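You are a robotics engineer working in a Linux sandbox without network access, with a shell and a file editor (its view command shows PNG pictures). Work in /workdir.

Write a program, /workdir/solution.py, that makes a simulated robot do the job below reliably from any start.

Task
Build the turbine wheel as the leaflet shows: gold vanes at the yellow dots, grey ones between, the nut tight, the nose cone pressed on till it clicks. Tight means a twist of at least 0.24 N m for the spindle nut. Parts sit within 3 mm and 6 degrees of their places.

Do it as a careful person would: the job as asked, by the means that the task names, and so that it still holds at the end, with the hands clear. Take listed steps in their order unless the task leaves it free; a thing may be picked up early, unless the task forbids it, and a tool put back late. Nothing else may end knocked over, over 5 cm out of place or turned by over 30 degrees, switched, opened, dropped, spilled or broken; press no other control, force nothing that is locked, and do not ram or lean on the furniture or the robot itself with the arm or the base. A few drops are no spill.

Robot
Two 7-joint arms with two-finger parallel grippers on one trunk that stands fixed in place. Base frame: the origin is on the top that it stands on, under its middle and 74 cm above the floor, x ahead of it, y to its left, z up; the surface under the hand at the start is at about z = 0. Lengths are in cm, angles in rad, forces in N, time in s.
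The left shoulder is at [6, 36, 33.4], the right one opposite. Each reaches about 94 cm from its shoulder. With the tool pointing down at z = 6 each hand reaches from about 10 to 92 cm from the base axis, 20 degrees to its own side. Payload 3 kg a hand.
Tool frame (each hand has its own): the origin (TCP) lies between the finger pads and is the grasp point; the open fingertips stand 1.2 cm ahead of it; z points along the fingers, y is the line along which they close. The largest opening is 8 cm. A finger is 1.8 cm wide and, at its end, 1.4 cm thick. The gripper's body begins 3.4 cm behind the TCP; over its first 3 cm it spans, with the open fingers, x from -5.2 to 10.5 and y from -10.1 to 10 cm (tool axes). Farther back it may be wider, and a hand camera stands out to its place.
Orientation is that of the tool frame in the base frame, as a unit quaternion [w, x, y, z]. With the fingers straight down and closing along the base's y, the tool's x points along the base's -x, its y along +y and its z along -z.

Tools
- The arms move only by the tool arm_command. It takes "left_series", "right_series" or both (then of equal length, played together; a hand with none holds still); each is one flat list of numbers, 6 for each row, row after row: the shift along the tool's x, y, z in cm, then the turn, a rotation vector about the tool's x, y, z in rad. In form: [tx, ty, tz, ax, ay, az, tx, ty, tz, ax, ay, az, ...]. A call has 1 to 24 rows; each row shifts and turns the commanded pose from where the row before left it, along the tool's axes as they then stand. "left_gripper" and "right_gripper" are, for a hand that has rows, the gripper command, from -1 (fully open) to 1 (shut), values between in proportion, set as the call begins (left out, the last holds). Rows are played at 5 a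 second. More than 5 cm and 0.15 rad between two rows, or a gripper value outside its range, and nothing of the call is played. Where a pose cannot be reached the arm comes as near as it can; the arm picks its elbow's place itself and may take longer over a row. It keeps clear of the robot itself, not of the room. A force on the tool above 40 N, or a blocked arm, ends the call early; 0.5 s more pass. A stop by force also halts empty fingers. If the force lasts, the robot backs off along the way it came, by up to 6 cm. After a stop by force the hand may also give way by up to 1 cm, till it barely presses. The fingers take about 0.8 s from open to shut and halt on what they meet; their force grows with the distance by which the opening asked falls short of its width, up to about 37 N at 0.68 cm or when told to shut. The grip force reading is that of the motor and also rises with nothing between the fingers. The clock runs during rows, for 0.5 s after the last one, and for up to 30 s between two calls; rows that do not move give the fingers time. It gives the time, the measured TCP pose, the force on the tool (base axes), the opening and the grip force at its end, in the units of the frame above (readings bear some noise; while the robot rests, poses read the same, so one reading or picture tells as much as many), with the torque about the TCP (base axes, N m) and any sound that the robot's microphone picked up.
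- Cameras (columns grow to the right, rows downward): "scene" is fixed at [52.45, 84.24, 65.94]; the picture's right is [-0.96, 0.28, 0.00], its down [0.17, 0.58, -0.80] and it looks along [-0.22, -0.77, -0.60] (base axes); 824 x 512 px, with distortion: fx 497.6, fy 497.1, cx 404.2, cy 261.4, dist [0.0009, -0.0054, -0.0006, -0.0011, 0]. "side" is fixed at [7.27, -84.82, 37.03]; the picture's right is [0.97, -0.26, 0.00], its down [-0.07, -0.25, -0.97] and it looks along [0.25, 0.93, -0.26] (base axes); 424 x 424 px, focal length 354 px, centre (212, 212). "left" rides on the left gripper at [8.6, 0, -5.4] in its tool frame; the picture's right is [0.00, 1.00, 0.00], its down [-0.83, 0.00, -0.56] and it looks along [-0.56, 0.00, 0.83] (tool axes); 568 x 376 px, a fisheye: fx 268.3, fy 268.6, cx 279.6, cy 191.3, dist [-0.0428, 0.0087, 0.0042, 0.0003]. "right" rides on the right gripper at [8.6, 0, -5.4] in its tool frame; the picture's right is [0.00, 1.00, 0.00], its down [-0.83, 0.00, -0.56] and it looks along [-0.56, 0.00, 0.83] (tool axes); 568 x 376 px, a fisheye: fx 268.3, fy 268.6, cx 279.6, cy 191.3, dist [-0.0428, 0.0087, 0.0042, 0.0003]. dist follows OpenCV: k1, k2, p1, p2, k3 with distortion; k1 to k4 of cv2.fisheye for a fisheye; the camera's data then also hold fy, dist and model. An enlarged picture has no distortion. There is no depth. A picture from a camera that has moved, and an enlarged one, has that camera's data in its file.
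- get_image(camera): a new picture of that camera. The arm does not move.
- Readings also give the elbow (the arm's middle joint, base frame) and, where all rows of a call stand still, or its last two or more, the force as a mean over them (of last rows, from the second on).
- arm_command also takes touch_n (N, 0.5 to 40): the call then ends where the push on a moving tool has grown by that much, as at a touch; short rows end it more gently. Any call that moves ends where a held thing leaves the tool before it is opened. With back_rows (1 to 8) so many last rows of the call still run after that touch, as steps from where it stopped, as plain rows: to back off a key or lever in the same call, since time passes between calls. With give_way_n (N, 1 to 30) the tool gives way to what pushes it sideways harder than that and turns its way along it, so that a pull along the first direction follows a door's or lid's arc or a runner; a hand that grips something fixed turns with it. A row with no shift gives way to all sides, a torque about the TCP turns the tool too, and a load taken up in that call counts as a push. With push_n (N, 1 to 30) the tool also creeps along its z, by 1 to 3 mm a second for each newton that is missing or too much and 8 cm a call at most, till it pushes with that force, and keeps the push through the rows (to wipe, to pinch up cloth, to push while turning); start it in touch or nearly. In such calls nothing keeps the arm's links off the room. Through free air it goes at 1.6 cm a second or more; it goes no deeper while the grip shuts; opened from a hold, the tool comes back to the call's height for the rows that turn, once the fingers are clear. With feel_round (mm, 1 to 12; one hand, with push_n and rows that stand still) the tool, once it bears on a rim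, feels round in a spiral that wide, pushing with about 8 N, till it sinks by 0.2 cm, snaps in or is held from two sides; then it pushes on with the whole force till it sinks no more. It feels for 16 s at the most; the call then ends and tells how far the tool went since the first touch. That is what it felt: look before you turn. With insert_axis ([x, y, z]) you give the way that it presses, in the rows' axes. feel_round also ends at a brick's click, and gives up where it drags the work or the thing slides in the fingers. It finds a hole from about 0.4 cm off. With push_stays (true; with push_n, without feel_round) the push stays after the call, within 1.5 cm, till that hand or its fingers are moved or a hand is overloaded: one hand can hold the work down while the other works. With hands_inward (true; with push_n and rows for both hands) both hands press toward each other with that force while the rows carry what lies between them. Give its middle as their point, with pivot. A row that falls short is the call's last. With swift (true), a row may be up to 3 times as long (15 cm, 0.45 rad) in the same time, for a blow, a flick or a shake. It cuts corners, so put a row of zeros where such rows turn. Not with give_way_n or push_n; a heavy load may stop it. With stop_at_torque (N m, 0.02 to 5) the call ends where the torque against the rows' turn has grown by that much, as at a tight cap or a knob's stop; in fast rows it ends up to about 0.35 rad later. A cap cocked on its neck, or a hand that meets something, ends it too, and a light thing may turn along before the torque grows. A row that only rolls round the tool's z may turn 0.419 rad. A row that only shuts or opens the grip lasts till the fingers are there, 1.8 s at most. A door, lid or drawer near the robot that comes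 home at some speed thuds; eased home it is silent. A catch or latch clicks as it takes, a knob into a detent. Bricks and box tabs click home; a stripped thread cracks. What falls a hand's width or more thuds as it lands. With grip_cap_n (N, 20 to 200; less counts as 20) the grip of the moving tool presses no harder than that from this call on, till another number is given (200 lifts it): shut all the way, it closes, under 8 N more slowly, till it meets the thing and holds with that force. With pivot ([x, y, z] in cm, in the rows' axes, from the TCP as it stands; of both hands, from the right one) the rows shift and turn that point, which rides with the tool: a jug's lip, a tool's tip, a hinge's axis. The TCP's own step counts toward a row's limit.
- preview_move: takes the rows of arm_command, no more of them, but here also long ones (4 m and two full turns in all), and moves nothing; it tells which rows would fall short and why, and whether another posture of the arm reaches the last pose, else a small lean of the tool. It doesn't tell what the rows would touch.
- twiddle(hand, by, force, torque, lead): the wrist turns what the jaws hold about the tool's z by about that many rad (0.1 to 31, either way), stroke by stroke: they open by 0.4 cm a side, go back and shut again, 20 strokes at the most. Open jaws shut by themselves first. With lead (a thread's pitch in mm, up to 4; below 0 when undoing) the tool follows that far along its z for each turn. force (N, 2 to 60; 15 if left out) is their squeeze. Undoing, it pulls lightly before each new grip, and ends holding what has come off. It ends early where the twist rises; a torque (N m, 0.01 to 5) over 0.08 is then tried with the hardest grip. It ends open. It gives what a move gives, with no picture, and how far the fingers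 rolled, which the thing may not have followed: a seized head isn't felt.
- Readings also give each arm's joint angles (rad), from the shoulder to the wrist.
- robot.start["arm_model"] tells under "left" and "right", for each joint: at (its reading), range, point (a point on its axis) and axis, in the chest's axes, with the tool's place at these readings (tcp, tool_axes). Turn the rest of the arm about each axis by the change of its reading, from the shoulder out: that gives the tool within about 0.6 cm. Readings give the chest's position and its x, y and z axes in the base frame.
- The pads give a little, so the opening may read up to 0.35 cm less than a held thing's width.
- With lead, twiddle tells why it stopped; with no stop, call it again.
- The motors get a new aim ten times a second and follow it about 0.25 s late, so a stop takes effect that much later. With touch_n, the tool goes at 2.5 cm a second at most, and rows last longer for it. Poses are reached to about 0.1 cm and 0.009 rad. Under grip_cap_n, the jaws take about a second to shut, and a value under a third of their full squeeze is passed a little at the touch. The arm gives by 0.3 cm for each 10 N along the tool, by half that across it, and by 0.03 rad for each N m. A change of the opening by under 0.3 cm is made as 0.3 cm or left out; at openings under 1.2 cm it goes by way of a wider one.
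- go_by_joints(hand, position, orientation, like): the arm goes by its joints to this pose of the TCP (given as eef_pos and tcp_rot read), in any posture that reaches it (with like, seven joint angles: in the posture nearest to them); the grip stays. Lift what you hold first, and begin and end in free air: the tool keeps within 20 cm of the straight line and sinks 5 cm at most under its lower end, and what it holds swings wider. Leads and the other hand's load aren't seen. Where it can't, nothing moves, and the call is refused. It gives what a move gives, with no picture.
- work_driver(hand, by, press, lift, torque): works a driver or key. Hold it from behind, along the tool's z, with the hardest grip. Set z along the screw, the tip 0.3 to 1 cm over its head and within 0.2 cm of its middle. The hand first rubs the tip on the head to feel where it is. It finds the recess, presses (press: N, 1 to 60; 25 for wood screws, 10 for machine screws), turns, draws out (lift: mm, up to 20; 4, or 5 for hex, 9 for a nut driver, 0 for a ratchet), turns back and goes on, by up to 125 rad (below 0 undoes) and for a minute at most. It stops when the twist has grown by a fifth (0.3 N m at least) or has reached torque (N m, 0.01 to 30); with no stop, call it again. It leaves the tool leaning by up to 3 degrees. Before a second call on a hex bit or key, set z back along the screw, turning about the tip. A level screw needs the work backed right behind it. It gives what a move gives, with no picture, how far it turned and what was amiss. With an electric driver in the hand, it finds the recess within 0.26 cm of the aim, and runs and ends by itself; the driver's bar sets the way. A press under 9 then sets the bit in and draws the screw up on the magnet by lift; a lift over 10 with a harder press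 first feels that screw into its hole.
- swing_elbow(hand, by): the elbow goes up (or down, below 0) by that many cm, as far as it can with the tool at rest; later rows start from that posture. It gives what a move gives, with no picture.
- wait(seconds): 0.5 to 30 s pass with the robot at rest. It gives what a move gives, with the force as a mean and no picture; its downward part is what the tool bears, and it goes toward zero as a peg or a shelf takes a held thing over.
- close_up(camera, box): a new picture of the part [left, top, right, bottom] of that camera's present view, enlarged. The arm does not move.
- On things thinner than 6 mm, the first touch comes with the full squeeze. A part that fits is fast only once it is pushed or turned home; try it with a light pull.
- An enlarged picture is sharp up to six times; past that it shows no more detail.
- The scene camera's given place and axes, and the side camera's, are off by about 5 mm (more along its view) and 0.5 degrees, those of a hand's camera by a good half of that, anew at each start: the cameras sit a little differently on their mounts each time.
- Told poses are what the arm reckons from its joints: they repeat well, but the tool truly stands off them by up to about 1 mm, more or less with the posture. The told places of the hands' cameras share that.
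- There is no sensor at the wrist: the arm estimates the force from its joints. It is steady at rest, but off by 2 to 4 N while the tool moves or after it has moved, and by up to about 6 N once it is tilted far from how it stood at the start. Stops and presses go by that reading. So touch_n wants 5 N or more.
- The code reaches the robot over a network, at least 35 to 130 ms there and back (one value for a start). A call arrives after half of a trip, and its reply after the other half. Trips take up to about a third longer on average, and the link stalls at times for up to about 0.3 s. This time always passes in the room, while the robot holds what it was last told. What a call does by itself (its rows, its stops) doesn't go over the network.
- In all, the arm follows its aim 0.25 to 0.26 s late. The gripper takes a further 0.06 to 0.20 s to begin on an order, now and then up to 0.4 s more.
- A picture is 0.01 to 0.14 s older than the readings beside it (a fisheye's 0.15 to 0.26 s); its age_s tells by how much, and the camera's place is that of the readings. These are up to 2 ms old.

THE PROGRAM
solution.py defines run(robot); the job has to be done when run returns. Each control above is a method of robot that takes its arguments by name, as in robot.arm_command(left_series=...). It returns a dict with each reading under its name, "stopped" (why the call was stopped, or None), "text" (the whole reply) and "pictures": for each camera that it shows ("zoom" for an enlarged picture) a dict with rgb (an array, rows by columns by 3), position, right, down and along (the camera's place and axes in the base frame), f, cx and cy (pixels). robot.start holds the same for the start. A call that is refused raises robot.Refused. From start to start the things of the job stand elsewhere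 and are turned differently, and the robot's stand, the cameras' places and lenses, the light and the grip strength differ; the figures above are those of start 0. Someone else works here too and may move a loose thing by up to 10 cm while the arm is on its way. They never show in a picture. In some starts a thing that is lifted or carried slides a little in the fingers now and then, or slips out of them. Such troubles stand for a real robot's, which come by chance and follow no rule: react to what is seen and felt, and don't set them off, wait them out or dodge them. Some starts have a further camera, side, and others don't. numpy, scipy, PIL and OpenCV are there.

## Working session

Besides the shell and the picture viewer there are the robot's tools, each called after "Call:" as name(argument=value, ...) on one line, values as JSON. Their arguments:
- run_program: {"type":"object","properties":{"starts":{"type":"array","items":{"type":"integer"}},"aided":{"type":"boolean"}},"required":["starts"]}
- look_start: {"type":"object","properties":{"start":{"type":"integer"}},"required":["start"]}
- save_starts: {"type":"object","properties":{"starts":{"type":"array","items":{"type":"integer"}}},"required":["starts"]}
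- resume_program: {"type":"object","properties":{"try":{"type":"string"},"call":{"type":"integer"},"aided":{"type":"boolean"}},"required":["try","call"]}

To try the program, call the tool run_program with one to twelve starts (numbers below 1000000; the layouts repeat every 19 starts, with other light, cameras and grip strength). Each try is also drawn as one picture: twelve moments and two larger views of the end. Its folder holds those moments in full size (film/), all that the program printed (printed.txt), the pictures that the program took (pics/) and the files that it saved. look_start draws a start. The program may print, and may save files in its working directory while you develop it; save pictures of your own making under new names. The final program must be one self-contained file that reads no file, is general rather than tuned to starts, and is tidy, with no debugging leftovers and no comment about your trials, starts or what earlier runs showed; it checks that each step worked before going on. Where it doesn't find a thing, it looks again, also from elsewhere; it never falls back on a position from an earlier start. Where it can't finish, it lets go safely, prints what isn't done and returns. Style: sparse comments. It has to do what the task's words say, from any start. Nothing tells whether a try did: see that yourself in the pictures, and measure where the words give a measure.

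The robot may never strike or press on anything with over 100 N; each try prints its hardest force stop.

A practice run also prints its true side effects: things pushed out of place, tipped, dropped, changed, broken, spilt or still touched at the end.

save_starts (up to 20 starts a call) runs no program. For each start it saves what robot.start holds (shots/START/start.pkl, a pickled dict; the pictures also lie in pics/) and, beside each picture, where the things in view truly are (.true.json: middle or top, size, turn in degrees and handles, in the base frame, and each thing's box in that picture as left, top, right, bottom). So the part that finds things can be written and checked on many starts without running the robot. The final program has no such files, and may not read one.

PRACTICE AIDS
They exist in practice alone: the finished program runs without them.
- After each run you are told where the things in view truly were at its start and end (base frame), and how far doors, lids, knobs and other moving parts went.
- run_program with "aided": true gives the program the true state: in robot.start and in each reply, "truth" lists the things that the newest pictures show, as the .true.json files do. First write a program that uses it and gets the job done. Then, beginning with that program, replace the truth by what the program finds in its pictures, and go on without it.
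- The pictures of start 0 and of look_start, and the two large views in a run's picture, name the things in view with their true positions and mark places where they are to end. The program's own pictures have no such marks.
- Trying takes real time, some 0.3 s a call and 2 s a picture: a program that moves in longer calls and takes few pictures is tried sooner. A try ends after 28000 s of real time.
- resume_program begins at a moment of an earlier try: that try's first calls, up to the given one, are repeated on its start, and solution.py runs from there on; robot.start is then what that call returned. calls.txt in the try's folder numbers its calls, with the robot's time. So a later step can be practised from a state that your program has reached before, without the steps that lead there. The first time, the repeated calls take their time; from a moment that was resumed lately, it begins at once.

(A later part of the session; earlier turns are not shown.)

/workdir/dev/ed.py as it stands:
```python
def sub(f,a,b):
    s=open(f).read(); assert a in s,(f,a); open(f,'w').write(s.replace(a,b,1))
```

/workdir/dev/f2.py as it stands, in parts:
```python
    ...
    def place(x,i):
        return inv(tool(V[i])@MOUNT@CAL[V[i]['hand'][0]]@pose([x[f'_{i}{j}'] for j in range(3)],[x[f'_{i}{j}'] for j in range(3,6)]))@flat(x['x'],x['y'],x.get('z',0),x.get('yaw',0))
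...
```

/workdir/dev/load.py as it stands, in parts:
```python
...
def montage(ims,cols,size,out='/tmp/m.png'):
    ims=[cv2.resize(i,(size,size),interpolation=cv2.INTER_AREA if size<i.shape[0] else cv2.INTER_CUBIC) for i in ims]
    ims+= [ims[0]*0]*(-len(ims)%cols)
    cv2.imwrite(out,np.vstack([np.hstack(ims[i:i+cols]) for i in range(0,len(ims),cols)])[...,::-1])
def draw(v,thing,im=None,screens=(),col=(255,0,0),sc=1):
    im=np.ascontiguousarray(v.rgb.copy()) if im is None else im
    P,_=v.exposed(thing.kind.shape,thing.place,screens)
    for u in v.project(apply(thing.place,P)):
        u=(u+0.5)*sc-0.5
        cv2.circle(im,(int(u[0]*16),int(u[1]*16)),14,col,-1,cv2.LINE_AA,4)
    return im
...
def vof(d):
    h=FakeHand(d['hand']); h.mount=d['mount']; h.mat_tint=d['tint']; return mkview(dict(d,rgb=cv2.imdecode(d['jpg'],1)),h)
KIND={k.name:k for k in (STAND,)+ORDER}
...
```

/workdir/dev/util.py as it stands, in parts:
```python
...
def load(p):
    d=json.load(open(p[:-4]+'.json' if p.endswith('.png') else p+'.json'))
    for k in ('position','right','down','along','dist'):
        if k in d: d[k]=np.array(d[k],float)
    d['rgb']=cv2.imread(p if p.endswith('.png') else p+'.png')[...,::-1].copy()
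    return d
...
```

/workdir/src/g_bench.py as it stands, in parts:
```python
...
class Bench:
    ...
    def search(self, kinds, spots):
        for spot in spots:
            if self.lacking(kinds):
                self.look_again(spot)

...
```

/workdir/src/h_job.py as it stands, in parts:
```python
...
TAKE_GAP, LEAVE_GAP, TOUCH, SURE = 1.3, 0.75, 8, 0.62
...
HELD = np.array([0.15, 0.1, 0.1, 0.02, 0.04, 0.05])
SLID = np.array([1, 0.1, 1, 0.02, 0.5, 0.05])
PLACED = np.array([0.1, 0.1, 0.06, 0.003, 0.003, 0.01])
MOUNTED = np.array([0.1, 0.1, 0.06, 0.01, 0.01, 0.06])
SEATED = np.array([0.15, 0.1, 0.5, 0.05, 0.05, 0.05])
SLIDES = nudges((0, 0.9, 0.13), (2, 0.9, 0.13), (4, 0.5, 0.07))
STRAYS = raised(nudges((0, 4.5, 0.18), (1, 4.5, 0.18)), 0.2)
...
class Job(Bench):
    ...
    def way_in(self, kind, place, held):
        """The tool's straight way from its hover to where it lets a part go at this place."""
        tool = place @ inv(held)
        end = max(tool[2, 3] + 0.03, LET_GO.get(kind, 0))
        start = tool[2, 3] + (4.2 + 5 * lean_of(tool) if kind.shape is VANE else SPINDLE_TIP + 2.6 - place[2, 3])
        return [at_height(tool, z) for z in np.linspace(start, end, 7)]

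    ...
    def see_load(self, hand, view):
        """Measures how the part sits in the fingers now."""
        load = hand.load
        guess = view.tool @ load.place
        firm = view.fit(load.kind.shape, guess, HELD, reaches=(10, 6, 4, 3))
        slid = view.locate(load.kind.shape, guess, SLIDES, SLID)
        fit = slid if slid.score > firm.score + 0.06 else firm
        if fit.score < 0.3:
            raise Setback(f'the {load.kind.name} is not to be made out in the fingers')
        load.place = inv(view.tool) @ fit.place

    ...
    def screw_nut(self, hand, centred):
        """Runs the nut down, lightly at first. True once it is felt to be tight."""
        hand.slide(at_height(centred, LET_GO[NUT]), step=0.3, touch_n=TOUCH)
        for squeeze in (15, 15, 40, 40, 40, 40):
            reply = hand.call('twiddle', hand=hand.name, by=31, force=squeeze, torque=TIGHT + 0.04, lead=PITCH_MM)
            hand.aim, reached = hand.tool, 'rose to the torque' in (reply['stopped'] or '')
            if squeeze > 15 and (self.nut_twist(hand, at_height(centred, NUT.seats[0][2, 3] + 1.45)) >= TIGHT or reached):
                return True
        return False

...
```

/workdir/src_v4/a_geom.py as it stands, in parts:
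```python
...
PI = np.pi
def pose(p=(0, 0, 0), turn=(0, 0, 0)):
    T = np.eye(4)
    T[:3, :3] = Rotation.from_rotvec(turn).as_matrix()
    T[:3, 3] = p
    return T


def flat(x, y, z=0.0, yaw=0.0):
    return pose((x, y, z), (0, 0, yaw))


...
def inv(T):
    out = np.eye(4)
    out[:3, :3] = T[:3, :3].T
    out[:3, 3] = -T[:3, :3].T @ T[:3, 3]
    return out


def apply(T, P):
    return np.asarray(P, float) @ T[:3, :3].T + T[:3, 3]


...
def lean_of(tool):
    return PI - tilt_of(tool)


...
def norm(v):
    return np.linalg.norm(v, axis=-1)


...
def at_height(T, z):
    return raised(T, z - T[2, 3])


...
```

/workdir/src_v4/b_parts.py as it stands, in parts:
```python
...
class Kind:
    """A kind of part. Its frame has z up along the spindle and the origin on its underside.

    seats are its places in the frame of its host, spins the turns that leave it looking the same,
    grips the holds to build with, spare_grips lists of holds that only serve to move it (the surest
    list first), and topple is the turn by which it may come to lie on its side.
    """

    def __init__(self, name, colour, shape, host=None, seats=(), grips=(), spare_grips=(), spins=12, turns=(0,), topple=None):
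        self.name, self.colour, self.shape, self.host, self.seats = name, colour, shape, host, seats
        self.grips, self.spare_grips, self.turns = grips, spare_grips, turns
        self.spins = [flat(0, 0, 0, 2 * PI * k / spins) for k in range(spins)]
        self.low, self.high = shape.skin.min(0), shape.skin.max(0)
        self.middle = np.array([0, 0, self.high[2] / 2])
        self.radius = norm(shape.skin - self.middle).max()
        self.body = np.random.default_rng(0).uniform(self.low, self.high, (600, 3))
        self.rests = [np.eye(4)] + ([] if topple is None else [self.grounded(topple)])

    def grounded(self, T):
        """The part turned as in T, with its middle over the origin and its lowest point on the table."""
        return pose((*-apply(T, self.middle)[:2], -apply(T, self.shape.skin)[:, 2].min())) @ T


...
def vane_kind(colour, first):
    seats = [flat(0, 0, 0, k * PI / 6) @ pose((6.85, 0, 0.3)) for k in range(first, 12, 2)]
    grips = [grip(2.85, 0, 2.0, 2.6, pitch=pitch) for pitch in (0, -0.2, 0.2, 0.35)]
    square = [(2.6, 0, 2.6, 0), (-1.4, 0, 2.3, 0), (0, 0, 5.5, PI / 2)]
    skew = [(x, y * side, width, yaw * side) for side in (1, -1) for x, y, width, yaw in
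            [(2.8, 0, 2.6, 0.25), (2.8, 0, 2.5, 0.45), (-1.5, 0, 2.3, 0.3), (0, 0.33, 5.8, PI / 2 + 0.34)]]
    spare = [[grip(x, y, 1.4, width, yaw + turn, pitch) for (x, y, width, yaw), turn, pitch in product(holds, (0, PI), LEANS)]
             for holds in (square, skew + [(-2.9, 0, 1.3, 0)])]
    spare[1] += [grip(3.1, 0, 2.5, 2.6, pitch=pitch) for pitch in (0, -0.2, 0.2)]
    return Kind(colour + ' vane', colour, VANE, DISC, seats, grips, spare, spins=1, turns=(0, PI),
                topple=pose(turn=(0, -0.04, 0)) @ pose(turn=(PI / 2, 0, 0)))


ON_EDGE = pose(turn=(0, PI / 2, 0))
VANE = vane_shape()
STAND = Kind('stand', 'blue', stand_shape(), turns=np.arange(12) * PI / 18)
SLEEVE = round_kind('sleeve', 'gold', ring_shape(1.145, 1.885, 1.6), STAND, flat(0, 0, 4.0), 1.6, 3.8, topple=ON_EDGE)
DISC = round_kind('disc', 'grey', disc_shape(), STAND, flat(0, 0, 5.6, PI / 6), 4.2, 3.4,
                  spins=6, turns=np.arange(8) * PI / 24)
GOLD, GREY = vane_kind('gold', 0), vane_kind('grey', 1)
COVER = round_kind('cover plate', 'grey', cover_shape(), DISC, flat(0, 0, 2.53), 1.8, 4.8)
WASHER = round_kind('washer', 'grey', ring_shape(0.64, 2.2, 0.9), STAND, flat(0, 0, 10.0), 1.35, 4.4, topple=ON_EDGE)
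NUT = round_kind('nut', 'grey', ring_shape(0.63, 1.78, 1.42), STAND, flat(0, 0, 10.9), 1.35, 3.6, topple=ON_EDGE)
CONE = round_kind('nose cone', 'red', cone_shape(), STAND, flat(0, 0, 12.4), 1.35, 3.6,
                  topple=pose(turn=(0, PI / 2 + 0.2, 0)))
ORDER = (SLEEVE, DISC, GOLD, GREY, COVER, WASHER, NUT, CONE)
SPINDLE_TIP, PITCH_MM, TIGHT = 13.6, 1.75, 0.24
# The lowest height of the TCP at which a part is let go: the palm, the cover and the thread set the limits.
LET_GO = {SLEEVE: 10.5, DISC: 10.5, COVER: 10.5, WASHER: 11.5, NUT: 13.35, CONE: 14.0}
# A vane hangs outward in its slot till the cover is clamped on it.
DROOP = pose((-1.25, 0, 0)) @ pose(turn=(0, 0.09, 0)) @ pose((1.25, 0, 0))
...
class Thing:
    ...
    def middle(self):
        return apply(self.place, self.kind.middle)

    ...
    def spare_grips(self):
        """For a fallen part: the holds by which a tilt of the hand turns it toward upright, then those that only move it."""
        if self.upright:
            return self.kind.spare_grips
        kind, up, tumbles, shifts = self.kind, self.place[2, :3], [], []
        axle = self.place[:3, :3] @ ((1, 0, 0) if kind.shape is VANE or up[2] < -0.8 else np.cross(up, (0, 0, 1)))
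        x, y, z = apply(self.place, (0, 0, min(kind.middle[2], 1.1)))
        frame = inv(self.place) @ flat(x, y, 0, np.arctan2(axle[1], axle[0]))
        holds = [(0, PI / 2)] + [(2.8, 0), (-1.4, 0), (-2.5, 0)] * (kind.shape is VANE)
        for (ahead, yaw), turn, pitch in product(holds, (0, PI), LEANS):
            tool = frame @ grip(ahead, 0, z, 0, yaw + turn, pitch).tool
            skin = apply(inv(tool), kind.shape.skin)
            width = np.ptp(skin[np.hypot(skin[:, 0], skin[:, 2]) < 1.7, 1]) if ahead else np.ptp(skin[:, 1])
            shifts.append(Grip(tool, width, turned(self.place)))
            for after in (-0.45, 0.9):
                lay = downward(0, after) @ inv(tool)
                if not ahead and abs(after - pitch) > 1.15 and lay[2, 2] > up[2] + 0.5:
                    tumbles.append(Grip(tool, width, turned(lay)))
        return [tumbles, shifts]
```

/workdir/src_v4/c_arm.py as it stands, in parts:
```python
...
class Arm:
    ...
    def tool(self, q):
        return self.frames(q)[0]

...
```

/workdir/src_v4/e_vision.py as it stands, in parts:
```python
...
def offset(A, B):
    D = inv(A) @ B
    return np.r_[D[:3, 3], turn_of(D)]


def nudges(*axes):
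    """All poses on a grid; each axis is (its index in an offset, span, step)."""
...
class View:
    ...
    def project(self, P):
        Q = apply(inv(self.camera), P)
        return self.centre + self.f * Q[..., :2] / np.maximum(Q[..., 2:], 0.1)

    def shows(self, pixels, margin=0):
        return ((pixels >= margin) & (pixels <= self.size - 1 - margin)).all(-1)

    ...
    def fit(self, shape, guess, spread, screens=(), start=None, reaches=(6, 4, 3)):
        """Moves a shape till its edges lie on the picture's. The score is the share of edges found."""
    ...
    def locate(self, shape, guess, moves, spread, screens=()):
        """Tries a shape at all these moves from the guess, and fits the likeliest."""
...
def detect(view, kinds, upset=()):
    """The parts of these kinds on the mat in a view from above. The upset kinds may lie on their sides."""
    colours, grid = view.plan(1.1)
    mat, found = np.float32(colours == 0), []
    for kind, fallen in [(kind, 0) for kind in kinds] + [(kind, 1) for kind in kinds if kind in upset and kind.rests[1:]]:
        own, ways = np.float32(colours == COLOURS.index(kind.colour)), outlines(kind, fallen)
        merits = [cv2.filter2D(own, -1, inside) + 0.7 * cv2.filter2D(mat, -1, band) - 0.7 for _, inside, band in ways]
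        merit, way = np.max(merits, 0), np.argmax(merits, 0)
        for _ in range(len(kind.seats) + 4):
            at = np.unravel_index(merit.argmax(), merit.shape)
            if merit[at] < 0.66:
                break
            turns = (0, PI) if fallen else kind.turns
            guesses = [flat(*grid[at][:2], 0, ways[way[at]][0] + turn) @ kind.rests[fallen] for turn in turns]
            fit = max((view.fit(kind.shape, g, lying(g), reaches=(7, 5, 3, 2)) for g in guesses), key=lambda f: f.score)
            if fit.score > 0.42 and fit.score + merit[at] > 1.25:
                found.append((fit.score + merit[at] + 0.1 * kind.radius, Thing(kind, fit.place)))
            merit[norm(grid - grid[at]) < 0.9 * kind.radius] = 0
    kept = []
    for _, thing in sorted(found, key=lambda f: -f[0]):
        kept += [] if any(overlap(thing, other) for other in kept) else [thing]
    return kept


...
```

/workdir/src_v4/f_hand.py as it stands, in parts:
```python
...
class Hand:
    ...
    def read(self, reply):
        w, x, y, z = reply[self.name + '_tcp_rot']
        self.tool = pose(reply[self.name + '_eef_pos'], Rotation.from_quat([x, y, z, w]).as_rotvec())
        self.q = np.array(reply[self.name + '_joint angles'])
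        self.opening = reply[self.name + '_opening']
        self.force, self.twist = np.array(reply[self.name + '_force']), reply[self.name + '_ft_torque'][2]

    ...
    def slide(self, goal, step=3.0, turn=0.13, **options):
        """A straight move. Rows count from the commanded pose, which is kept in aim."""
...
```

```bash
cd /workdir && python3 - <<'E'
exec(open('/workdir/dev/load.py').read())
D=pickle.load(open('/workdir/runs/039_start54/views.pkl','rb')); ims=[]
for i in (61,62,63):
    v=vof(D[i]); ims.append(v.rgb.copy())
for i in (61,62,63):
    v=vof(D[i]); im=np.ascontiguousarray(v.rgb.copy())
    draw(v,Thing(GREY,D[i]['fits'][0][3]),im,col=(0,255,255)); draw(v,Thing(GREY,D[i]['fits'][1][3]),im); ims.append(im)
montage(ims,3,520)
E
grep -n -B22 "t=711 l go_by" runs/039_start54/trace.txt | cut -c1-140
```

```text
735-  t=696 l wait {'seconds': 0.5} -> [48.46 -9.91 12.11] F[ 0.2 -0.1 -0.9] M-0.14 o=7.99 g=0.2  
736- view 59 f=759 tool-aim [-0.017  0.015  0.03   0.    -0.003 -0.   ]
737-== inspect [] cpu 71
738-   fit disc score 0.80 off [-0.163  0.056  0.009 -0.003  0.001  0.022]
739-   locate grey vane score 0.95 off [-0.087  0.01  -0.012  0.001  0.005  0.001]
740-== make_room [] cpu 71
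741-## state 695.9
742-== fetch ['grey vane'] cpu 71
743-== take [('grey vane', 'left', array([ 31.072, -35.834]), 0.0, 2.6)] cpu 71
744-  t=698 l arm_com {'left_gripper': 0.02499999999999991} -> [48.46 -9.91 12.1 ] F[ 0.4 -0.1 -0.8] M-0.13 o=3.89 g=0.0  
745-  go left cost 1.09 q [ 0.904  1.224  0.714  0.905 -0.717  1.215 -3.3  ] park [5]
746-  t=700 l go_by_j {} -> [ 30.92 -38.67  10.01] F[-0.1  1.2 -0.4] M-0.05 o=3.89 g=0.1  
747-  t=702 l wait {'seconds': 0.5} -> [ 30.9  -38.67  10.02] F[ 0.   0.8 -0.2] M-0.04 o=3.89 g=0.0  
748- view 60 f=966 tool-aim [-0.009 -0.034 -0.022  0.002 -0.004 -0.003]
749-   locate grey vane score 0.95 off [ 0.07  -0.058 -0.012  0.     0.     0.003]
750-  t=702 l arm_com {} -> [ 30.77 -38.75  10.03] F[0.4 0.9 0.1] M0.01 o=3.89 g=0.1  
751-  t=704 l arm_com {} -> [ 30.82 -38.74   6.04] F[-0.5  0.5 -1.3] M0.17 o=3.89 g=0.1  
752-  t=706 l arm_com {'touch_n': 8} -> [ 30.8  -38.72   1.96] F[ 1.  -0.2 -0.5] M0.11 o=3.89 g=0.2  
753-  t=707 l arm_com {'left_gripper': 1.0} -> [ 30.8  -38.73   1.98] F[ 0.8 -0.6 -0.2] M0.12 o=2.54 g=34.5  
754-  t=709 l arm_com {} -> [ 30.83 -38.75  10.  ] F[ 0.   0.2 -2.1] M-0.12 o=2.54 g=33.9  
755-== fit_in ['left'] cpu 72
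756-  go left cost 0.38 q [ 0.961  0.586  0.022  1.803 -0.018  0.753 -3.2  ] park [5]
757:  t=711 l go_by_j {} -> [ 32.47 -32.06  20.97] F[-0.8  1.3 -0.7] M-0.08 o=2.54 g=33.9  
```

View /tmp/m.png

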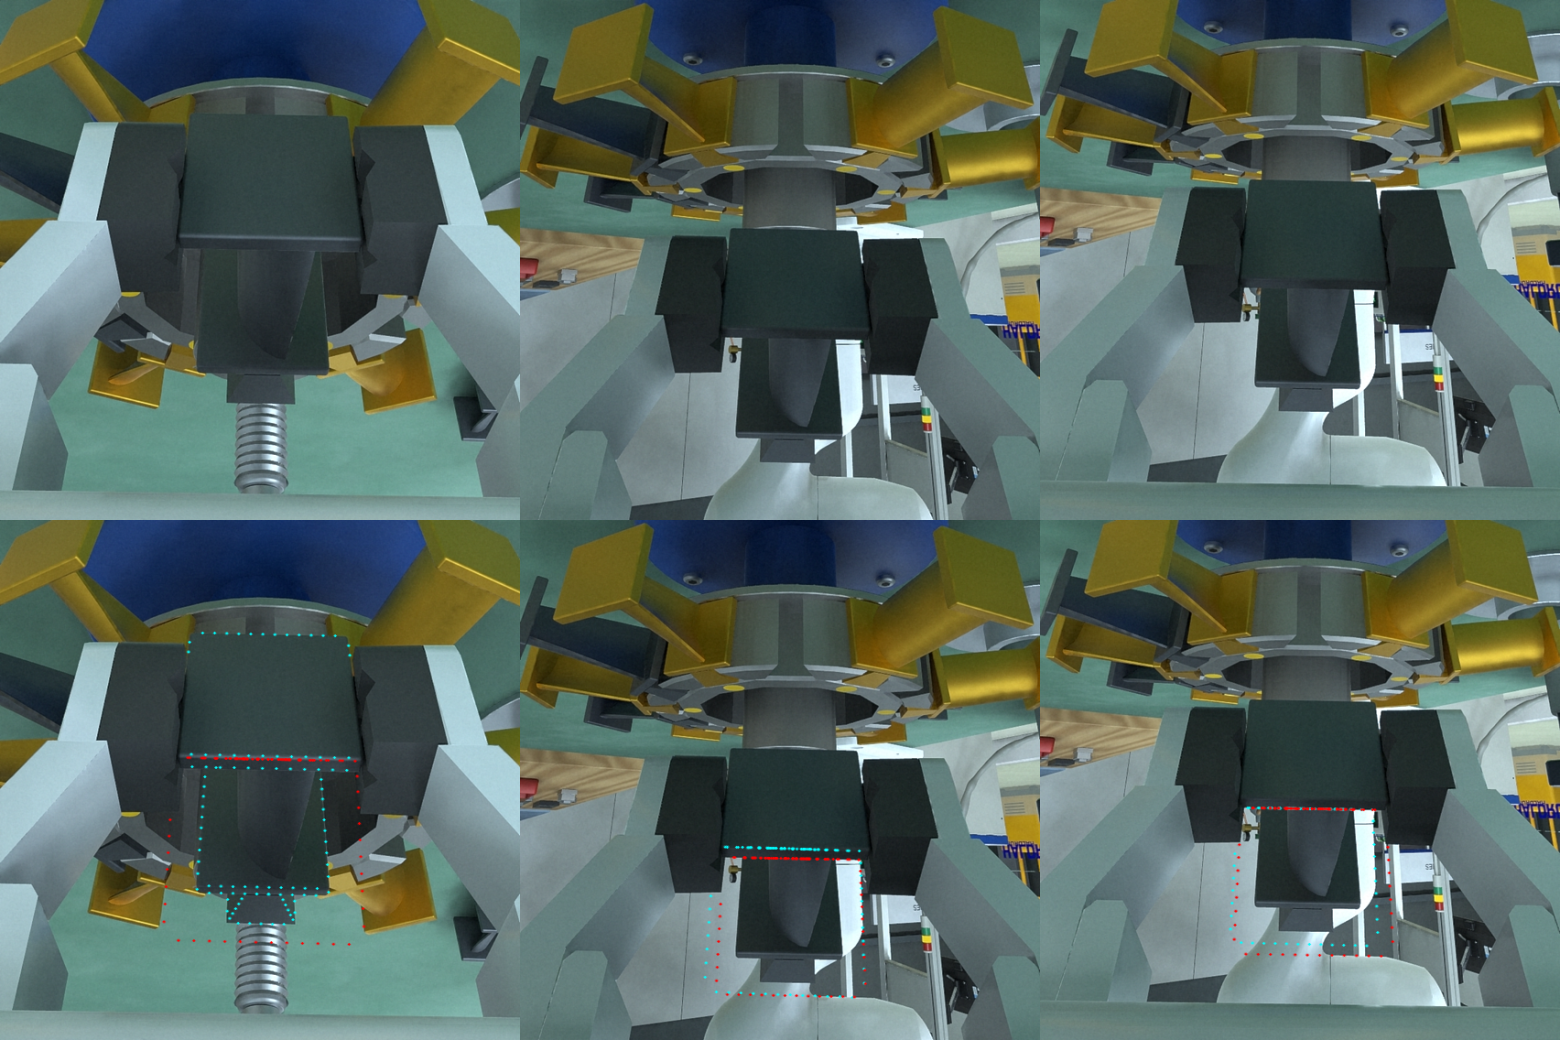

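```bash
cd /workdir && python3 - <<'E'
import glob,re,numpy as np
np.set_printoptions(precision=2,suppress=True,linewidth=160)
n=0; firm=[]
for f in sorted(glob.glob('/workdir/runs/03[3-9]_*/trace.txt')):
    L=open(f).read().splitlines(); mode=''
    for i,l in enumerate(L):
        if l.startswith('=='): mode=l.split()[1]
        if mode=='fit_in' and l.startswith(' view') and i+2<len(L) and L[i+1].startswith('   fit') and L[i+2].startswith('   locate'):
            a=re.search(r'fit (.*) score ([\d.]+) off \[(.*)\]',L[i+1]); b=re.search(r'score ([\d.]+) off \[(.*)\]',L[i+2]); n+=1
            oa=np.array(a[3].split(),float); ob=np.array(b[2].split(),float)
            firm.append((a[1],float(a[2])))
            chosen=float(b[1])>float(a[2])+0.06
            if chosen or np.abs(oa[:3]).max()>0.2 or float(a[2])<0.55: print(f[14:25],l.split()[1],a[1][:9],a[2],oa[[0,2,4]],'|',b[1],ob[[0,2,4]],'*'*chosen)
print(n)
for k in set(x for x,_ in firm): print(k,np.percentile([s for x,s in firm if x==k],[0,5,50]))
E
```

```text
033_start27 33 grey vane 0.65 [ 0.15  0.07 -0.01] | 0.93 [ 0.08 -0.16 -0.06] *
033_start27 62 grey vane 0.63 [ 0.28  0.16 -0.  ] | 0.83 [ 0.05 -0.22 -0.06] *
033_start33 27 sleeve 0.29 [ 0.1   0.07 -0.04] | 0.78 [ 0.   -0.39  0.02] *
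035_start21 47 grey vane 0.68 [ 0.03  0.08 -0.01] | 0.79 [ 0.08  0.12 -0.05] *
035_start26 39 grey vane 0.74 [ 0.1  -0.02 -0.04] | 0.91 [ 0.04 -0.17 -0.07] *
035_start26 45 grey vane 0.67 [ 0.2   0.14 -0.01] | 0.94 [ 0.1  -0.16 -0.08] *
035_start26 83 washer 0.53 [ 0.21 -0.06  0.03] | 0.79 [ 0.03 -0.37 -0.01] *
035_start32 75 washer 0.69 [-0.13 -0.02  0.  ] | 0.76 [-0.1   0.01 -0.01] *
037_start36 46 grey vane 0.57 [0.08 0.12 0.02] | 0.89 [ 0.18  0.22 -0.02] *
038_start36 126 grey vane 0.56 [-0.12 -0.04  0.02] | 0.94 [ 0.1  -0.14 -0.08] *
038_start36 147 grey vane 0.53 [-0.03 -0.06  0.01] | 0.95 [ 0.07 -0.14 -0.08] *
038_start36 203 grey vane 0.64 [ 0.22  0.1  -0.02] | 0.94 [ 0.14 -0.19 -0.09] *
038_start36 219 grey vane 0.71 [-0.07  0.04  0.04] | 0.94 [-0.03  0.09 -0.  ] *
038_start36 224 grey vane 0.77 [ 0.13  0.05 -0.02] | 0.96 [ 0.07 -0.06 -0.04] *
038_start36 250 grey vane 0.72 [-0.05  0.06  0.03] | 0.94 [-0.    0.1  -0.01] *
039_start51 48 grey vane 0.73 [ 0.2   0.04 -0.04] | 0.97 [ 0.11 -0.12 -0.07] *
039_start51 59 grey vane 0.54 [ 0.08  0.01 -0.03] | 0.75 [ 0.07 -0.11 -0.06] *
039_start53 32 sleeve 0.82 [-0.08 -0.21  0.01] | 0.82 [-0.09 -0.22  0.01] 
039_start53 71 grey vane 0.58 [ 0.12  0.09 -0.  ] | 0.75 [ 0.07 -0.17 -0.06] *
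039_start53 90 grey vane 0.67 [ 0.01  0.01 -0.01] | 0.79 [ 0.5   0.14 -0.06] *
039_start53 91 grey vane 0.89 [-0.4  -0.14  0.02] | 0.90 [-0.46 -0.16  0.02] 
039_start53 98 washer 0.83 [-0.05 -0.22 -0.03] | 0.84 [-0.08 -0.24 -0.03] 
039_start54 33 grey vane 0.52 [-0.   -0.03  0.  ] | 0.88 [-0.01  0.1  -0.01] *
039_start54 61 grey vane 0.70 [-0.07  0.02  0.  ] | 0.80 [ 0.13  0.68 -0.53] *
039_start54 62 grey vane 0.58 [-0.1  -0.03 -0.  ] | 0.74 [-0.9   0.17  0.01] *
039_start55 77 nose cone 0.67 [-0.05 -0.02 -0.02] | 0.74 [-0.19  0.08  0.16] *
039_start56 36 grey vane 0.59 [ 0.16  0.1  -0.01] | 0.86 [-0.01 -0.2  -0.07] *
039_start56 51 grey vane 0.57 [-0.12 -0.05 -0.02] | 0.85 [-0.15  0.02  0.01] *
039_start56 54 grey vane 0.49 [ 0.12  0.05 -0.02] | 0.83 [ 0.18 -0.11 -0.08] *
039_start56 85 nut 0.14 [-0.06  0.09  0.01] | 0.78 [-0.02 -0.47  0.01] *
039_start57 38 grey vane 0.64 [-0.1  -0.1  -0.03] | 0.94 [-0.09  0.03  0.  ] *
039_start58 48 grey vane 0.66 [ 0.06 -0.01 -0.03] | 0.85 [ 0.1  -0.08 -0.07] *
039_start60 39 grey vane 0.66 [ 0.17  0.09 -0.01] | 0.84 [-0.   -0.23 -0.07] *
039_start60 52 grey vane 0.68 [ 0.06  0.01 -0.01] | 0.86 [-0.   -0.1  -0.03] *
039_start60 69 washer 0.48 [ 0.1  -0.15  0.03] | 0.83 [-0.08 -0.45  0.  ] *
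039_start64 74 grey vane 0.73 [-0.12 -0.02  0.01] | 0.80 [ 0.07  0.62 -0.52] *
730
nose cone [0.67 0.68 0.73]
disc [0.75 0.76 0.83]
grey vane [0.49 0.73 0.9 ]
nut [0.14 0.7  0.79]
washer [0.48 0.63 0.78]
sleeve [0.29 0.75 0.82]
cover plate [0.69 0.76 0.82]
```

```bash
cd /workdir && for s in 53 55 56; do echo "-- $s"; grep -B12 -A9 "caught on the way" runs/039_start$s/trace.txt | grep -v "wait\|^ view\|^--\|go_by\|  go " | sed 's/STOP stopped in row/STOP/; s/ o=.* g=[0-9.]*//; s/arm_com//' | cut -c1-112 | head -42; done
```

```text
-- 53
== fit_in ['right'] cpu 112
   fit washer score 0.83 off [-0.051 -0.005 -0.221 -0.001 -0.031 -0.   ]
   locate washer score 0.84 off [-0.079 -0.007 -0.241 -0.001 -0.028 -0.   ]
   fit stand score 0.81 off [ 0.027 -0.004  0.011  0.001 -0.001 -0.   ]
  t=1224 r  {} -> [32.51 25.23 17.79] F[ 0.9 -0.8 -1.9] M-0.03  
  t=1228 r  {'touch_n': 8} -> [32.51 25.24 13.88] F[-0.5  0.4  3. ] M0.23 STOP 17 (right hand): the force on the
  t=1229 r  {'touch_n': 8} -> [32.52 25.23 13.85] F[ 0.4 -0.8  3.7] M0.23 STOP 3 (right hand): the force on the 
  t=1230 r  {} -> [32.54 25.18 17.78] F[ 0.3 -0.8 -1.6] M-0.01  
!! SETBACK the washer caught on the way in
== fit_in ['right'] cpu 112
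   fit washer score 0.81 off [-0.041 -0.001 -0.016 -0.006  0.027 -0.   ]
   locate washer score 0.81 off [-0.052  0.    -0.024 -0.007  0.03  -0.   ]
   fit stand score 0.87 off [ 0.043 -0.024  0.002  0.    -0.002  0.003]
  t=1240 r  {} -> [32.59 25.14 17.9 ] F[ 0.   1.1 -1.7] M0.1  
  t=1244 r  {'touch_n': 8} -> [32.52 25.12 13.86] F[-0.2 -0.4  2. ] M0.19 STOP 17 (right hand): the force on the
  t=1245 r  {'touch_n': 8} -> [32.53 25.11 13.85] F[ 1.  -1.2  1.5] M0.14 STOP 3 (right hand): the force on the 
  t=1246 r  {} -> [32.62 25.18 17.8 ] F[ 1.   0.4 -0.2] M0.12  
!! SETBACK the washer caught on the way in
== set_aside ['right'] cpu 113
  t=1253 r  {} -> [24.08  2.07  5.68] F[-0.1  0.4  1.7] M0.03  
  t=1256 r  {'touch_n': 8} -> [24.11  2.04  1.59] F[0.3 0.4 0.7] M0.04  
  t=1257 r  {'right_gripper': -0.42500000000000004} -> [24.08  2.13  1.6 ] F[ 0.  -1.5  2. ] M0.08  
  t=1259 r  {} -> [24.15  2.01  9.6 ] F[ 1.7 -0.5 -2.9] M-0.13  
-- 55
   locate nose cone score 0.74 off [-0.192  0.019  0.076  0.006  0.161 -0.   ]
   fit stand score 0.68 off [ 0.002  0.019  0.001 -0.    -0.001  0.   ]
  t=1035 r  {} -> [37.54 -0.03 17.47] F[-0.1  0.4 -1.4] M0.12  
   fit nose cone score 0.77 off [-0.013  0.004 -0.014  0.    -0.003 -0.   ]
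   locate nose cone score 0.77 off [-0.015  0.004 -0.02   0.    -0.006 -0.   ]
   fit stand score 0.90 off [-0.008 -0.01   0.001 -0.    -0.     0.   ]
  t=1037 r  {} -> [37.52 -0.03 17.46] F[ 0.   0.3 -1.5] M0.11  
  t=1040 r  {'touch_n': 8} -> [37.5   0.03 14.86] F[-0.5  0.4 -0.2] M-0.03 STOP 13 (right hand): the force on th
  t=1042 r  {'touch_n': 8} -> [37.47  0.06 14.83] F[-1.1 -0.6 -1. ] M0.05 STOP 3 (right hand): the force on the 
  t=1043 r  {} -> [37.46 -0.05 17.48] F[-1.7 -1.  -2.3] M-0.08  
!! SETBACK the nose cone caught on the way in
== fit_in ['right'] cpu 63
   fit nose cone score 0.77 off [0.037 0.003 0.02  0.004 0.008 0.   ]
   locate nose cone score 0.77 off [ 0.04  -0.002  0.033  0.002  0.014  0.   ]
   fit stand score 0.73 off [-0.006  0.017  0.    -0.    -0.     0.   ]
  t=1047 r  {} -> [37.45 -0.01 17.51] F[-1.4 -0.1 -0.9] M0.0  
   fit nose cone score 0.76 off [-0.051  0.008 -0.015  0.002  0.006 -0.   ]
   locate nose cone score 0.76 off [-0.057  0.007 -0.018  0.001  0.007 -0.   ]
   fit stand score 0.87 off [-0.009  0.006  0.003 -0.    -0.    -0.   ]
  t=1049 r  {} -> [37.47  0.   17.48] F[-1.8 -1.1 -1. ] M-0.09  
  t=1052 r  {'touch_n': 8} -> [37.47 -0.06 14.9 ] F[-0.7 -1.5  0. ] M0.26 STOP 13 (right hand): the force on the
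  t=1053 r  {'touch_n': 8} -> [37.48  0.04 14.82] F[-1.3  0.1 -0.2] M0.22 STOP 3 (right hand): the force on the 
  t=1054 r  {} -> [37.41 -0.11 17.45] F[-1.2 -0.1 -1.5] M0.14  
!! SETBACK the nose cone caught on the way in
== set_aside ['right'] cpu 63
  t=1061 r  {} -> [36.   21.97  5.48] F[-2.  -1.1 -0.4] M0.34  
  t=1064 r  {'touch_n': 8} -> [35.94 22.04  1.56] F[-0.8 -1.9  0.7] M0.19  
  t=1065 r  {'right_gripper': -0.2250000000000001} -> [35.96 22.03  1.55] F[ 0.  -1.8 -0.8] M0.12  
  t=1067 r  {} -> [35.94 22.02  9.54] F[-0.7 -2.2 -0.6] M0.12  
-- 56
== fit_in ['left'] cpu 79
   fit washer score 0.80 off [-0.067  0.011 -0.05  -0.001 -0.001  0.   ]
   locate washer score 0.80 off [-0.082  0.01  -0.06  -0.001  0.001  0.   ]
   fit stand score 0.70 off [ 0.086  0.013 -0.002  0.     0.     0.   ]
  t=937 l  {} -> [37.59  0.12 17.65] F[ 1.4 -1.4 -1.3] M-0.1  
  t=942 l  {'touch_n': 8} -> [37.55  0.11 13.73] F[-2.  -2.3 -1. ] M-0.09 STOP 18 (left hand): the force on the 
  t=943 l  {'touch_n': 8} -> [37.54  0.09 13.68] F[-3.  -1.6 -1.2] M-0.08 STOP 3 (left hand): the force on the t
  t=944 l  {} -> [37.6   0.12 17.64] F[-2.8 -1.8 -0.9] M-0.28  
!! SETBACK the washer caught on the way in
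== fit_in ['left'] cpu 79
   fit washer score 0.80 off [-0.023 -0.005  0.001  0.007  0.035 -0.   ]
   locate washer score 0.80 off [-0.033 -0.006 -0.007  0.007  0.038 -0.   ]
   fit stand score 0.75 off [0.05  0.039 0.009 0.    0.    0.   ]
  t=948 l  {} -> [37.52  0.08 17.62] F[-3.  -2.  -0.7] M-0.09  
   locate nut score 0.78 off [-0.022  0.013 -0.466 -0.005  0.007 -0.   ]
   fit stand score 0.67 off [0.039 0.016 0.002 0.    0.001 0.   ]
  t=978 l  {} -> [37.5  -0.01 18.03] F[ 0.5 -0.7 -1.8] M-0.22  
   fit nut score 0.78 off [-0.002 -0.002  0.001  0.001 -0.002  0.   ]
   locate nut score 0.78 off [-0.    -0.003  0.002  0.001 -0.002  0.   ]
   fit stand score 0.68 off [0.03  0.025 0.002 0.    0.001 0.   ]
  t=980 l  {} -> [37.5  -0.02 18.02] F[ 0.5 -0.6 -1.7] M-0.21  
  t=984 l  {'touch_n': 8} -> [37.51 -0.03 13.8 ] F[-1.7 -0.6  1.9] M-0.08 STOP 19 (left hand): the force on the 
  t=986 l  {'touch_n': 8} -> [37.51 -0.03 13.8 ] F[-1.6 -0.6  2. ] M-0.07 STOP 2 (left hand): the force on the t
  t=987 l  {} -> [37.44 -0.01 18.05] F[-2.6 -0.3 -3.3] M-0.08  
!! SETBACK the nut caught on the way in
== fit_in ['left'] cpu 81
   fit nut score 0.77 off [-0.049  0.001 -0.16  -0.003  0.001 -0.   ]
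   locate nut score 0.77 off [-0.112  0.    -0.201 -0.002  0.01  -0.   ]
   fit stand score 0.66 off [ 0.027  0.041 -0.001  0.     0.001  0.   ]
  t=994 l  {} -> [37.44  0.1  18.21] F[-2.2 -1.4 -1.2] M-0.19  
   fit nut score 0.77 off [-0.04  -0.005 -0.027 -0.     0.004  0.   ]
   locate nut score 0.77 off [-0.061 -0.005 -0.04  -0.     0.007  0.   ]
   fit stand score 0.67 off [ 0.04   0.045 -0.004  0.     0.001  0.   ]
  t=996 l  {} -> [37.44  0.08 18.18] F[-1.7 -1.7 -1. ] M-0.18  
  t=1001 l  {'touch_n': 8} -> [37.52  0.03 13.98] F[-0.9 -1.4  2. ] M-0.06 STOP 20 (left hand): the force on the
  t=1002 l  {'touch_n': 8} -> [37.52  0.03 13.98] F[-1.1 -2.9  2.4] M-0.05 STOP 3 (left hand): the force on the 
  t=1004 l  {} -> [37.42  0.17 18.19] F[-1.5 -1.5 -2.4] M-0.2  
!! SETBACK the nut caught on the way in
== set_aside ['left'] cpu 81
  t=1011 l  {} -> [ 36.07 -21.98   6.08] F[-2.6 -0.4  0.3] M-0.2  
  t=1014 l  {'touch_n': 8} -> [ 36.05 -21.89   2.2 ] F[-0.4  1.9  5. ] M0.0  
  t=1016 l  {'left_gripper': -0.2250000000000001} -> [ 36.05 -21.89   2.19] F[0.1 1.1 1.6] M0.0  
```

```bash
cd /workdir && python3 - <<'E'
import sys,re; sys.path.insert(0,'dev')
from ed import sub
f='src/b_parts.py'
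sub(f,"list first), and topple is the turn by which it may come to lie on its side.","list first), and topples the turns by which it may come to rest in other ways.")
sub(f,"turns=(0,), topple=None):","turns=(0,), topples=()):")
sub(f,"[np.eye(4)] + ([] if topple is None else [self.grounded(topple)])","[np.eye(4)] + [self.grounded(topple) for topple in topples]")
sub(f,"topple=pose(turn=(0, -0.04, 0)) @ pose(turn=(PI / 2, 0, 0)))","topples=[pose(turn=(0, -0.04, 0)) @ pose(turn=(PI / 2, 0, 0)), ON_EDGE, inv(ON_EDGE)])")
s=open(f).read().replace("topple=ON_EDGE","topples=[ON_EDGE]").replace("topple=pose(turn=(0, PI / 2 + 0.2, 0)))","topples=[pose(turn=(0, PI / 2 + 0.2, 0))])")
open(f,'w').write(s)
sub(f,"""        axle = self.place[:3, :3] @ ((1, 0, 0) if kind.shape is VANE or up[2] < -0.8 else np.cross(up, (0, 0, 1)))
        x, y, z = apply(self.place, (0, 0, min(kind.middle[2], 1.1)))
        frame = inv(self.place) @ flat(x, y, 0, np.arctan2(axle[1], axle[0]))
        holds = [(0, PI / 2)] + [(2.8, 0), (-1.4, 0), (-2.5, 0)] * (kind.shape is VANE)
""","""        lengthwise = kind.shape is VANE and abs(up[0]) < 0.7
        upper_plate = (2.6 if up[0] > 0 else -1.4) * (kind.shape is VANE and not lengthwise)
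        axle = self.place[:3, :3] @ ((1, 0, 0) if lengthwise or up[2] < -0.8 else np.cross(up, (0, 0, 1)))
        x, y, z = apply(self.place, (upper_plate, 0, min(kind.middle[2], 1.1)))
        frame = inv(self.place) @ flat(x, y, 0, np.arctan2(axle[1], axle[0]))
        holds = [(0, PI / 2)] + [(2.8, 0), (-1.4, 0), (-2.5, 0)] * int(lengthwise)
""")
sub(f,"width = np.ptp(skin[np.hypot(skin[:, 0], skin[:, 2]) < 1.7, 1]) if ahead else np.ptp(skin[:, 1])","width = np.ptp(skin[np.hypot(skin[:, 0], skin[:, 2]) < 1.7, 1])")
sub(f,"""# The lowest height of the TCP at which a part is let go: the palm, the cover and the thread set the limits.
LET_GO = {SLEEVE: 10.5, DISC: 10.5, COVER: 10.5, WASHER: 11.5, NUT: 13.35, CONE: 14.0}
""","""# The palm keeps the TCP above LOWEST_ON_SPINDLE. The thread and the cone's catch hold their parts up at LET_GO.
LOWEST_ON_SPINDLE, LET_GO = 10.5, {WASHER: 10.15, NUT: 12.0, CONE: 12.65}
""")
f='src/h_job.py'
sub(f,"""        end = max(tool[2, 3] + 0.03, LET_GO.get(kind, 0))
        start = tool[2, 3] + (4.2 + 5 * lean_of(tool) if kind.shape is VANE else SPINDLE_TIP + 2.6 - place[2, 3])
""","""        z, above = tool[2, 3], tool[2, 3] - place[2, 3]
        if kind.shape is VANE:
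            start, end = z + 4.2 + 5 * lean_of(tool), z + 0.03
        else:
            start, end = SPINDLE_TIP + 2.6 + above, max(LET_GO.get(kind, 0) + above, LOWEST_ON_SPINDLE)
""")
sub(f,"return [at_height(tool, z) for z in np.linspace(start, end, 7)]","return [at_height(tool, height) for height in np.linspace(start, end, 7)]")
sub(f,"hand.slide(at_height(centred, LET_GO[NUT]), step=0.3, touch_n=TOUCH)","hand.slide(at_height(centred, LET_GO[NUT] + 1.35), step=0.3, touch_n=TOUCH)")
sub(f,"""SLID = np.array([1, 0.1, 1, 0.02, 0.5, 0.05])
""","""SLID = np.array([0.3, 0.1, 0.6, 0.02, 0.04, 0.05])
SAGGED = np.array([0.3, 0.1, 0.6, 0.02, 0.12, 0.05])
""")
sub(f,"SLIDES = nudges((0, 0.9, 0.13), (2, 0.9, 0.13), (4, 0.5, 0.07))","SLIDES = nudges((0, 0.3, 0.1), (2, 0.8, 0.1))\nSAGS = nudges((0, 0.3, 0.1), (2, 0.6, 0.1), (4, 0.15, 0.05))")
sub(f,"""        slid = view.locate(load.kind.shape, guess, SLIDES, SLID)
""","""        slid = view.locate(load.kind.shape, guess, *((SAGS, SAGGED) if load.kind.shape is VANE else (SLIDES, SLID)))
""")
sub(f,"if fit.score < 0.3:","if fit.score < 0.5:")
E
python3 - <<'E'
exec(open('/workdir/dev/load.py').read())
print([np.round(k.seats[0][2,3],2) for k in ORDER])
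n=0; S=[]
for run in sorted(glob.glob('/workdir/runs/039_*'))+['/workdir/runs/035_start26','/workdir/runs/035_start21']:
    D=pickle.load(open(run+'/views.pkl','rb'))
    for i,d in enumerate(D):
        F=d['fits']
        if d['load'] and len(F)==3 and F[0][0]=='fit' and F[1][0]=='locate':
            k=KIND[d['load'][0]]; v=vof(d); g=F[0][2]
            slid=v.locate(k.shape,g,*((SAGS,SAGGED) if k.shape is VANE else (SLIDES,SLID))); n+=1
            old=F[1] if F[1][4]>F[0][4]+0.06 else F[0]
            new=(slid.place,slid.score) if slid.score>F[0][4]+0.06 else (F[0][3],F[0][4]); S.append(new[1])
            if np.abs(offset(old[3],new[0])*[1,1,1,4,4,4]).max()>0.08 or new[1]<0.62: print(run[-11:],i,k.name,'firm %.2f old %.2f new %.2f'%(F[0][4],old[4],new[1]),offset(g,old[3])[[0,2,4]],offset(g,new[0])[[0,2,4]])
print(n,np.percentile(S,[0,1,5,50]))
E
```

```text
[np.float64(4.0), np.float64(5.6), np.float64(0.3), np.float64(0.3), np.float64(2.53), np.float64(10.0), np.float64(10.9), np.float64(12.4)]
039_start53 90 grey vane firm 0.67 old 0.79 new 0.89 [ 0.5    0.142 -0.058] [ 0.065 -0.037 -0.041]
039_start54 61 grey vane firm 0.70 old 0.80 new 0.70 [ 0.132  0.682 -0.533] [-0.069  0.022  0.004]
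039_start54 62 grey vane firm 0.58 old 0.74 new 0.70 [-0.903  0.174  0.012] [-0.045  0.164  0.012]
039_start55 77 nose cone firm 0.67 old 0.74 new 0.67 [-0.192  0.076  0.161] [-0.053 -0.016 -0.022]
039_start60 52 grey vane firm 0.68 old 0.86 new 0.86 [-0.    -0.097 -0.029] [ 0.079 -0.053 -0.041]
039_start64 74 grey vane firm 0.73 old 0.80 new 0.73 [ 0.07   0.621 -0.516] [-0.118 -0.018  0.01 ]
272 [0.642 0.686 0.711 0.844]
```

```bash
cd /workdir && python3 - <<'E'
import sys,re; sys.path.insert(0,'dev')
from ed import sub
f='src/e_vision.py'
sub(f,"""    for kind, fallen in [(kind, 0) for kind in kinds] + [(kind, 1) for kind in kinds if kind in upset and kind.rests[1:]]:""",
"""    for kind, fallen in [(kind, i) for kind in kinds for i in range(len(kind.rests) if kind in upset else 1)]:""")
E
python3 - <<'E'
exec(open('/workdir/dev/load.py').read())
D=pickle.load(open('/workdir/runs/039_start57/views.pkl','rb')); ims=[]
p=np.array([56.9,-16.8,2.7])
for i,d in enumerate(D):
    if i<42 or d['f']>500: continue
    v=vof(d); u=v.project(p)
    if not v.shows(u,30): continue
    t0=time.time(); r=detect(v,[GOLD],{GOLD})
    print(i,'%.1fs'%(time.time()-t0),[(t.middle.round(1).tolist(),t.place[2,:3].round(1).tolist(),round(np.degrees(np.arctan2(t.place[1,1],t.place[0,1])))) for t in r if norm(t.middle-p)<6])
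    im=np.ascontiguousarray(v.rgb.copy())
    for t in r: draw(v,t,im)
    u=u.astype(int); ims.append(cv2.copyMakeBorder(im,60,60,60,60,0)[u[1]:u[1]+120,u[0]:u[0]+120])
    if len(ims)==16: break
montage(ims,8,200)
E
```

```text
42 2.7s [([57.0, -16.9, 2.7], [1.0, -0.0, 0.0], -101)]
48 2.6s [([56.9, -16.9, 2.7], [-1.0, -0.0, -0.0], 169)]
50 2.4s [([56.9, -16.8, 2.8], [-1.0, -0.0, 0.0], 169)]
60 2.4s [([56.7, -17.1, 2.8], [1.0, -0.0, 0.0], 80)]
72 2.7s [([56.8, -16.8, 2.8], [-1.0, 0.0, 0.0], -11)]
74 2.3s [([57.0, -16.9, 2.7], [-1.0, 0.0, -0.0], -10)]
82 2.7s [([56.8, -16.8, 2.7], [-1.0, 0.0, -0.0], -14)]
84 2.3s [([56.7, -17.2, 2.8], [1.0, -0.0, 0.0], 78)]
97 2.5s [([56.9, -16.7, 2.7], [-1.0, -0.0, -0.0], -11)]
105 2.8s [([56.7, -17.0, 2.7], [-1.0, 0.0, -0.0], -20)]
107 2.3s [([56.7, -17.2, 2.8], [1.0, 0.0, 0.0], 78)]
120 2.4s [([57.0, -16.9, 2.7], [-1.0, 0.0, -0.0], -11)]
128 2.6s []
130 2.4s [([56.7, -17.2, 2.8], [1.0, -0.0, 0.0], 79)]
141 2.8s [([57.0, -16.8, 2.7], [-1.0, -0.0, -0.0], 169)]
143 2.3s [([56.9, -16.8, 2.7], [-1.0, -0.0, -0.0], -11)]
```

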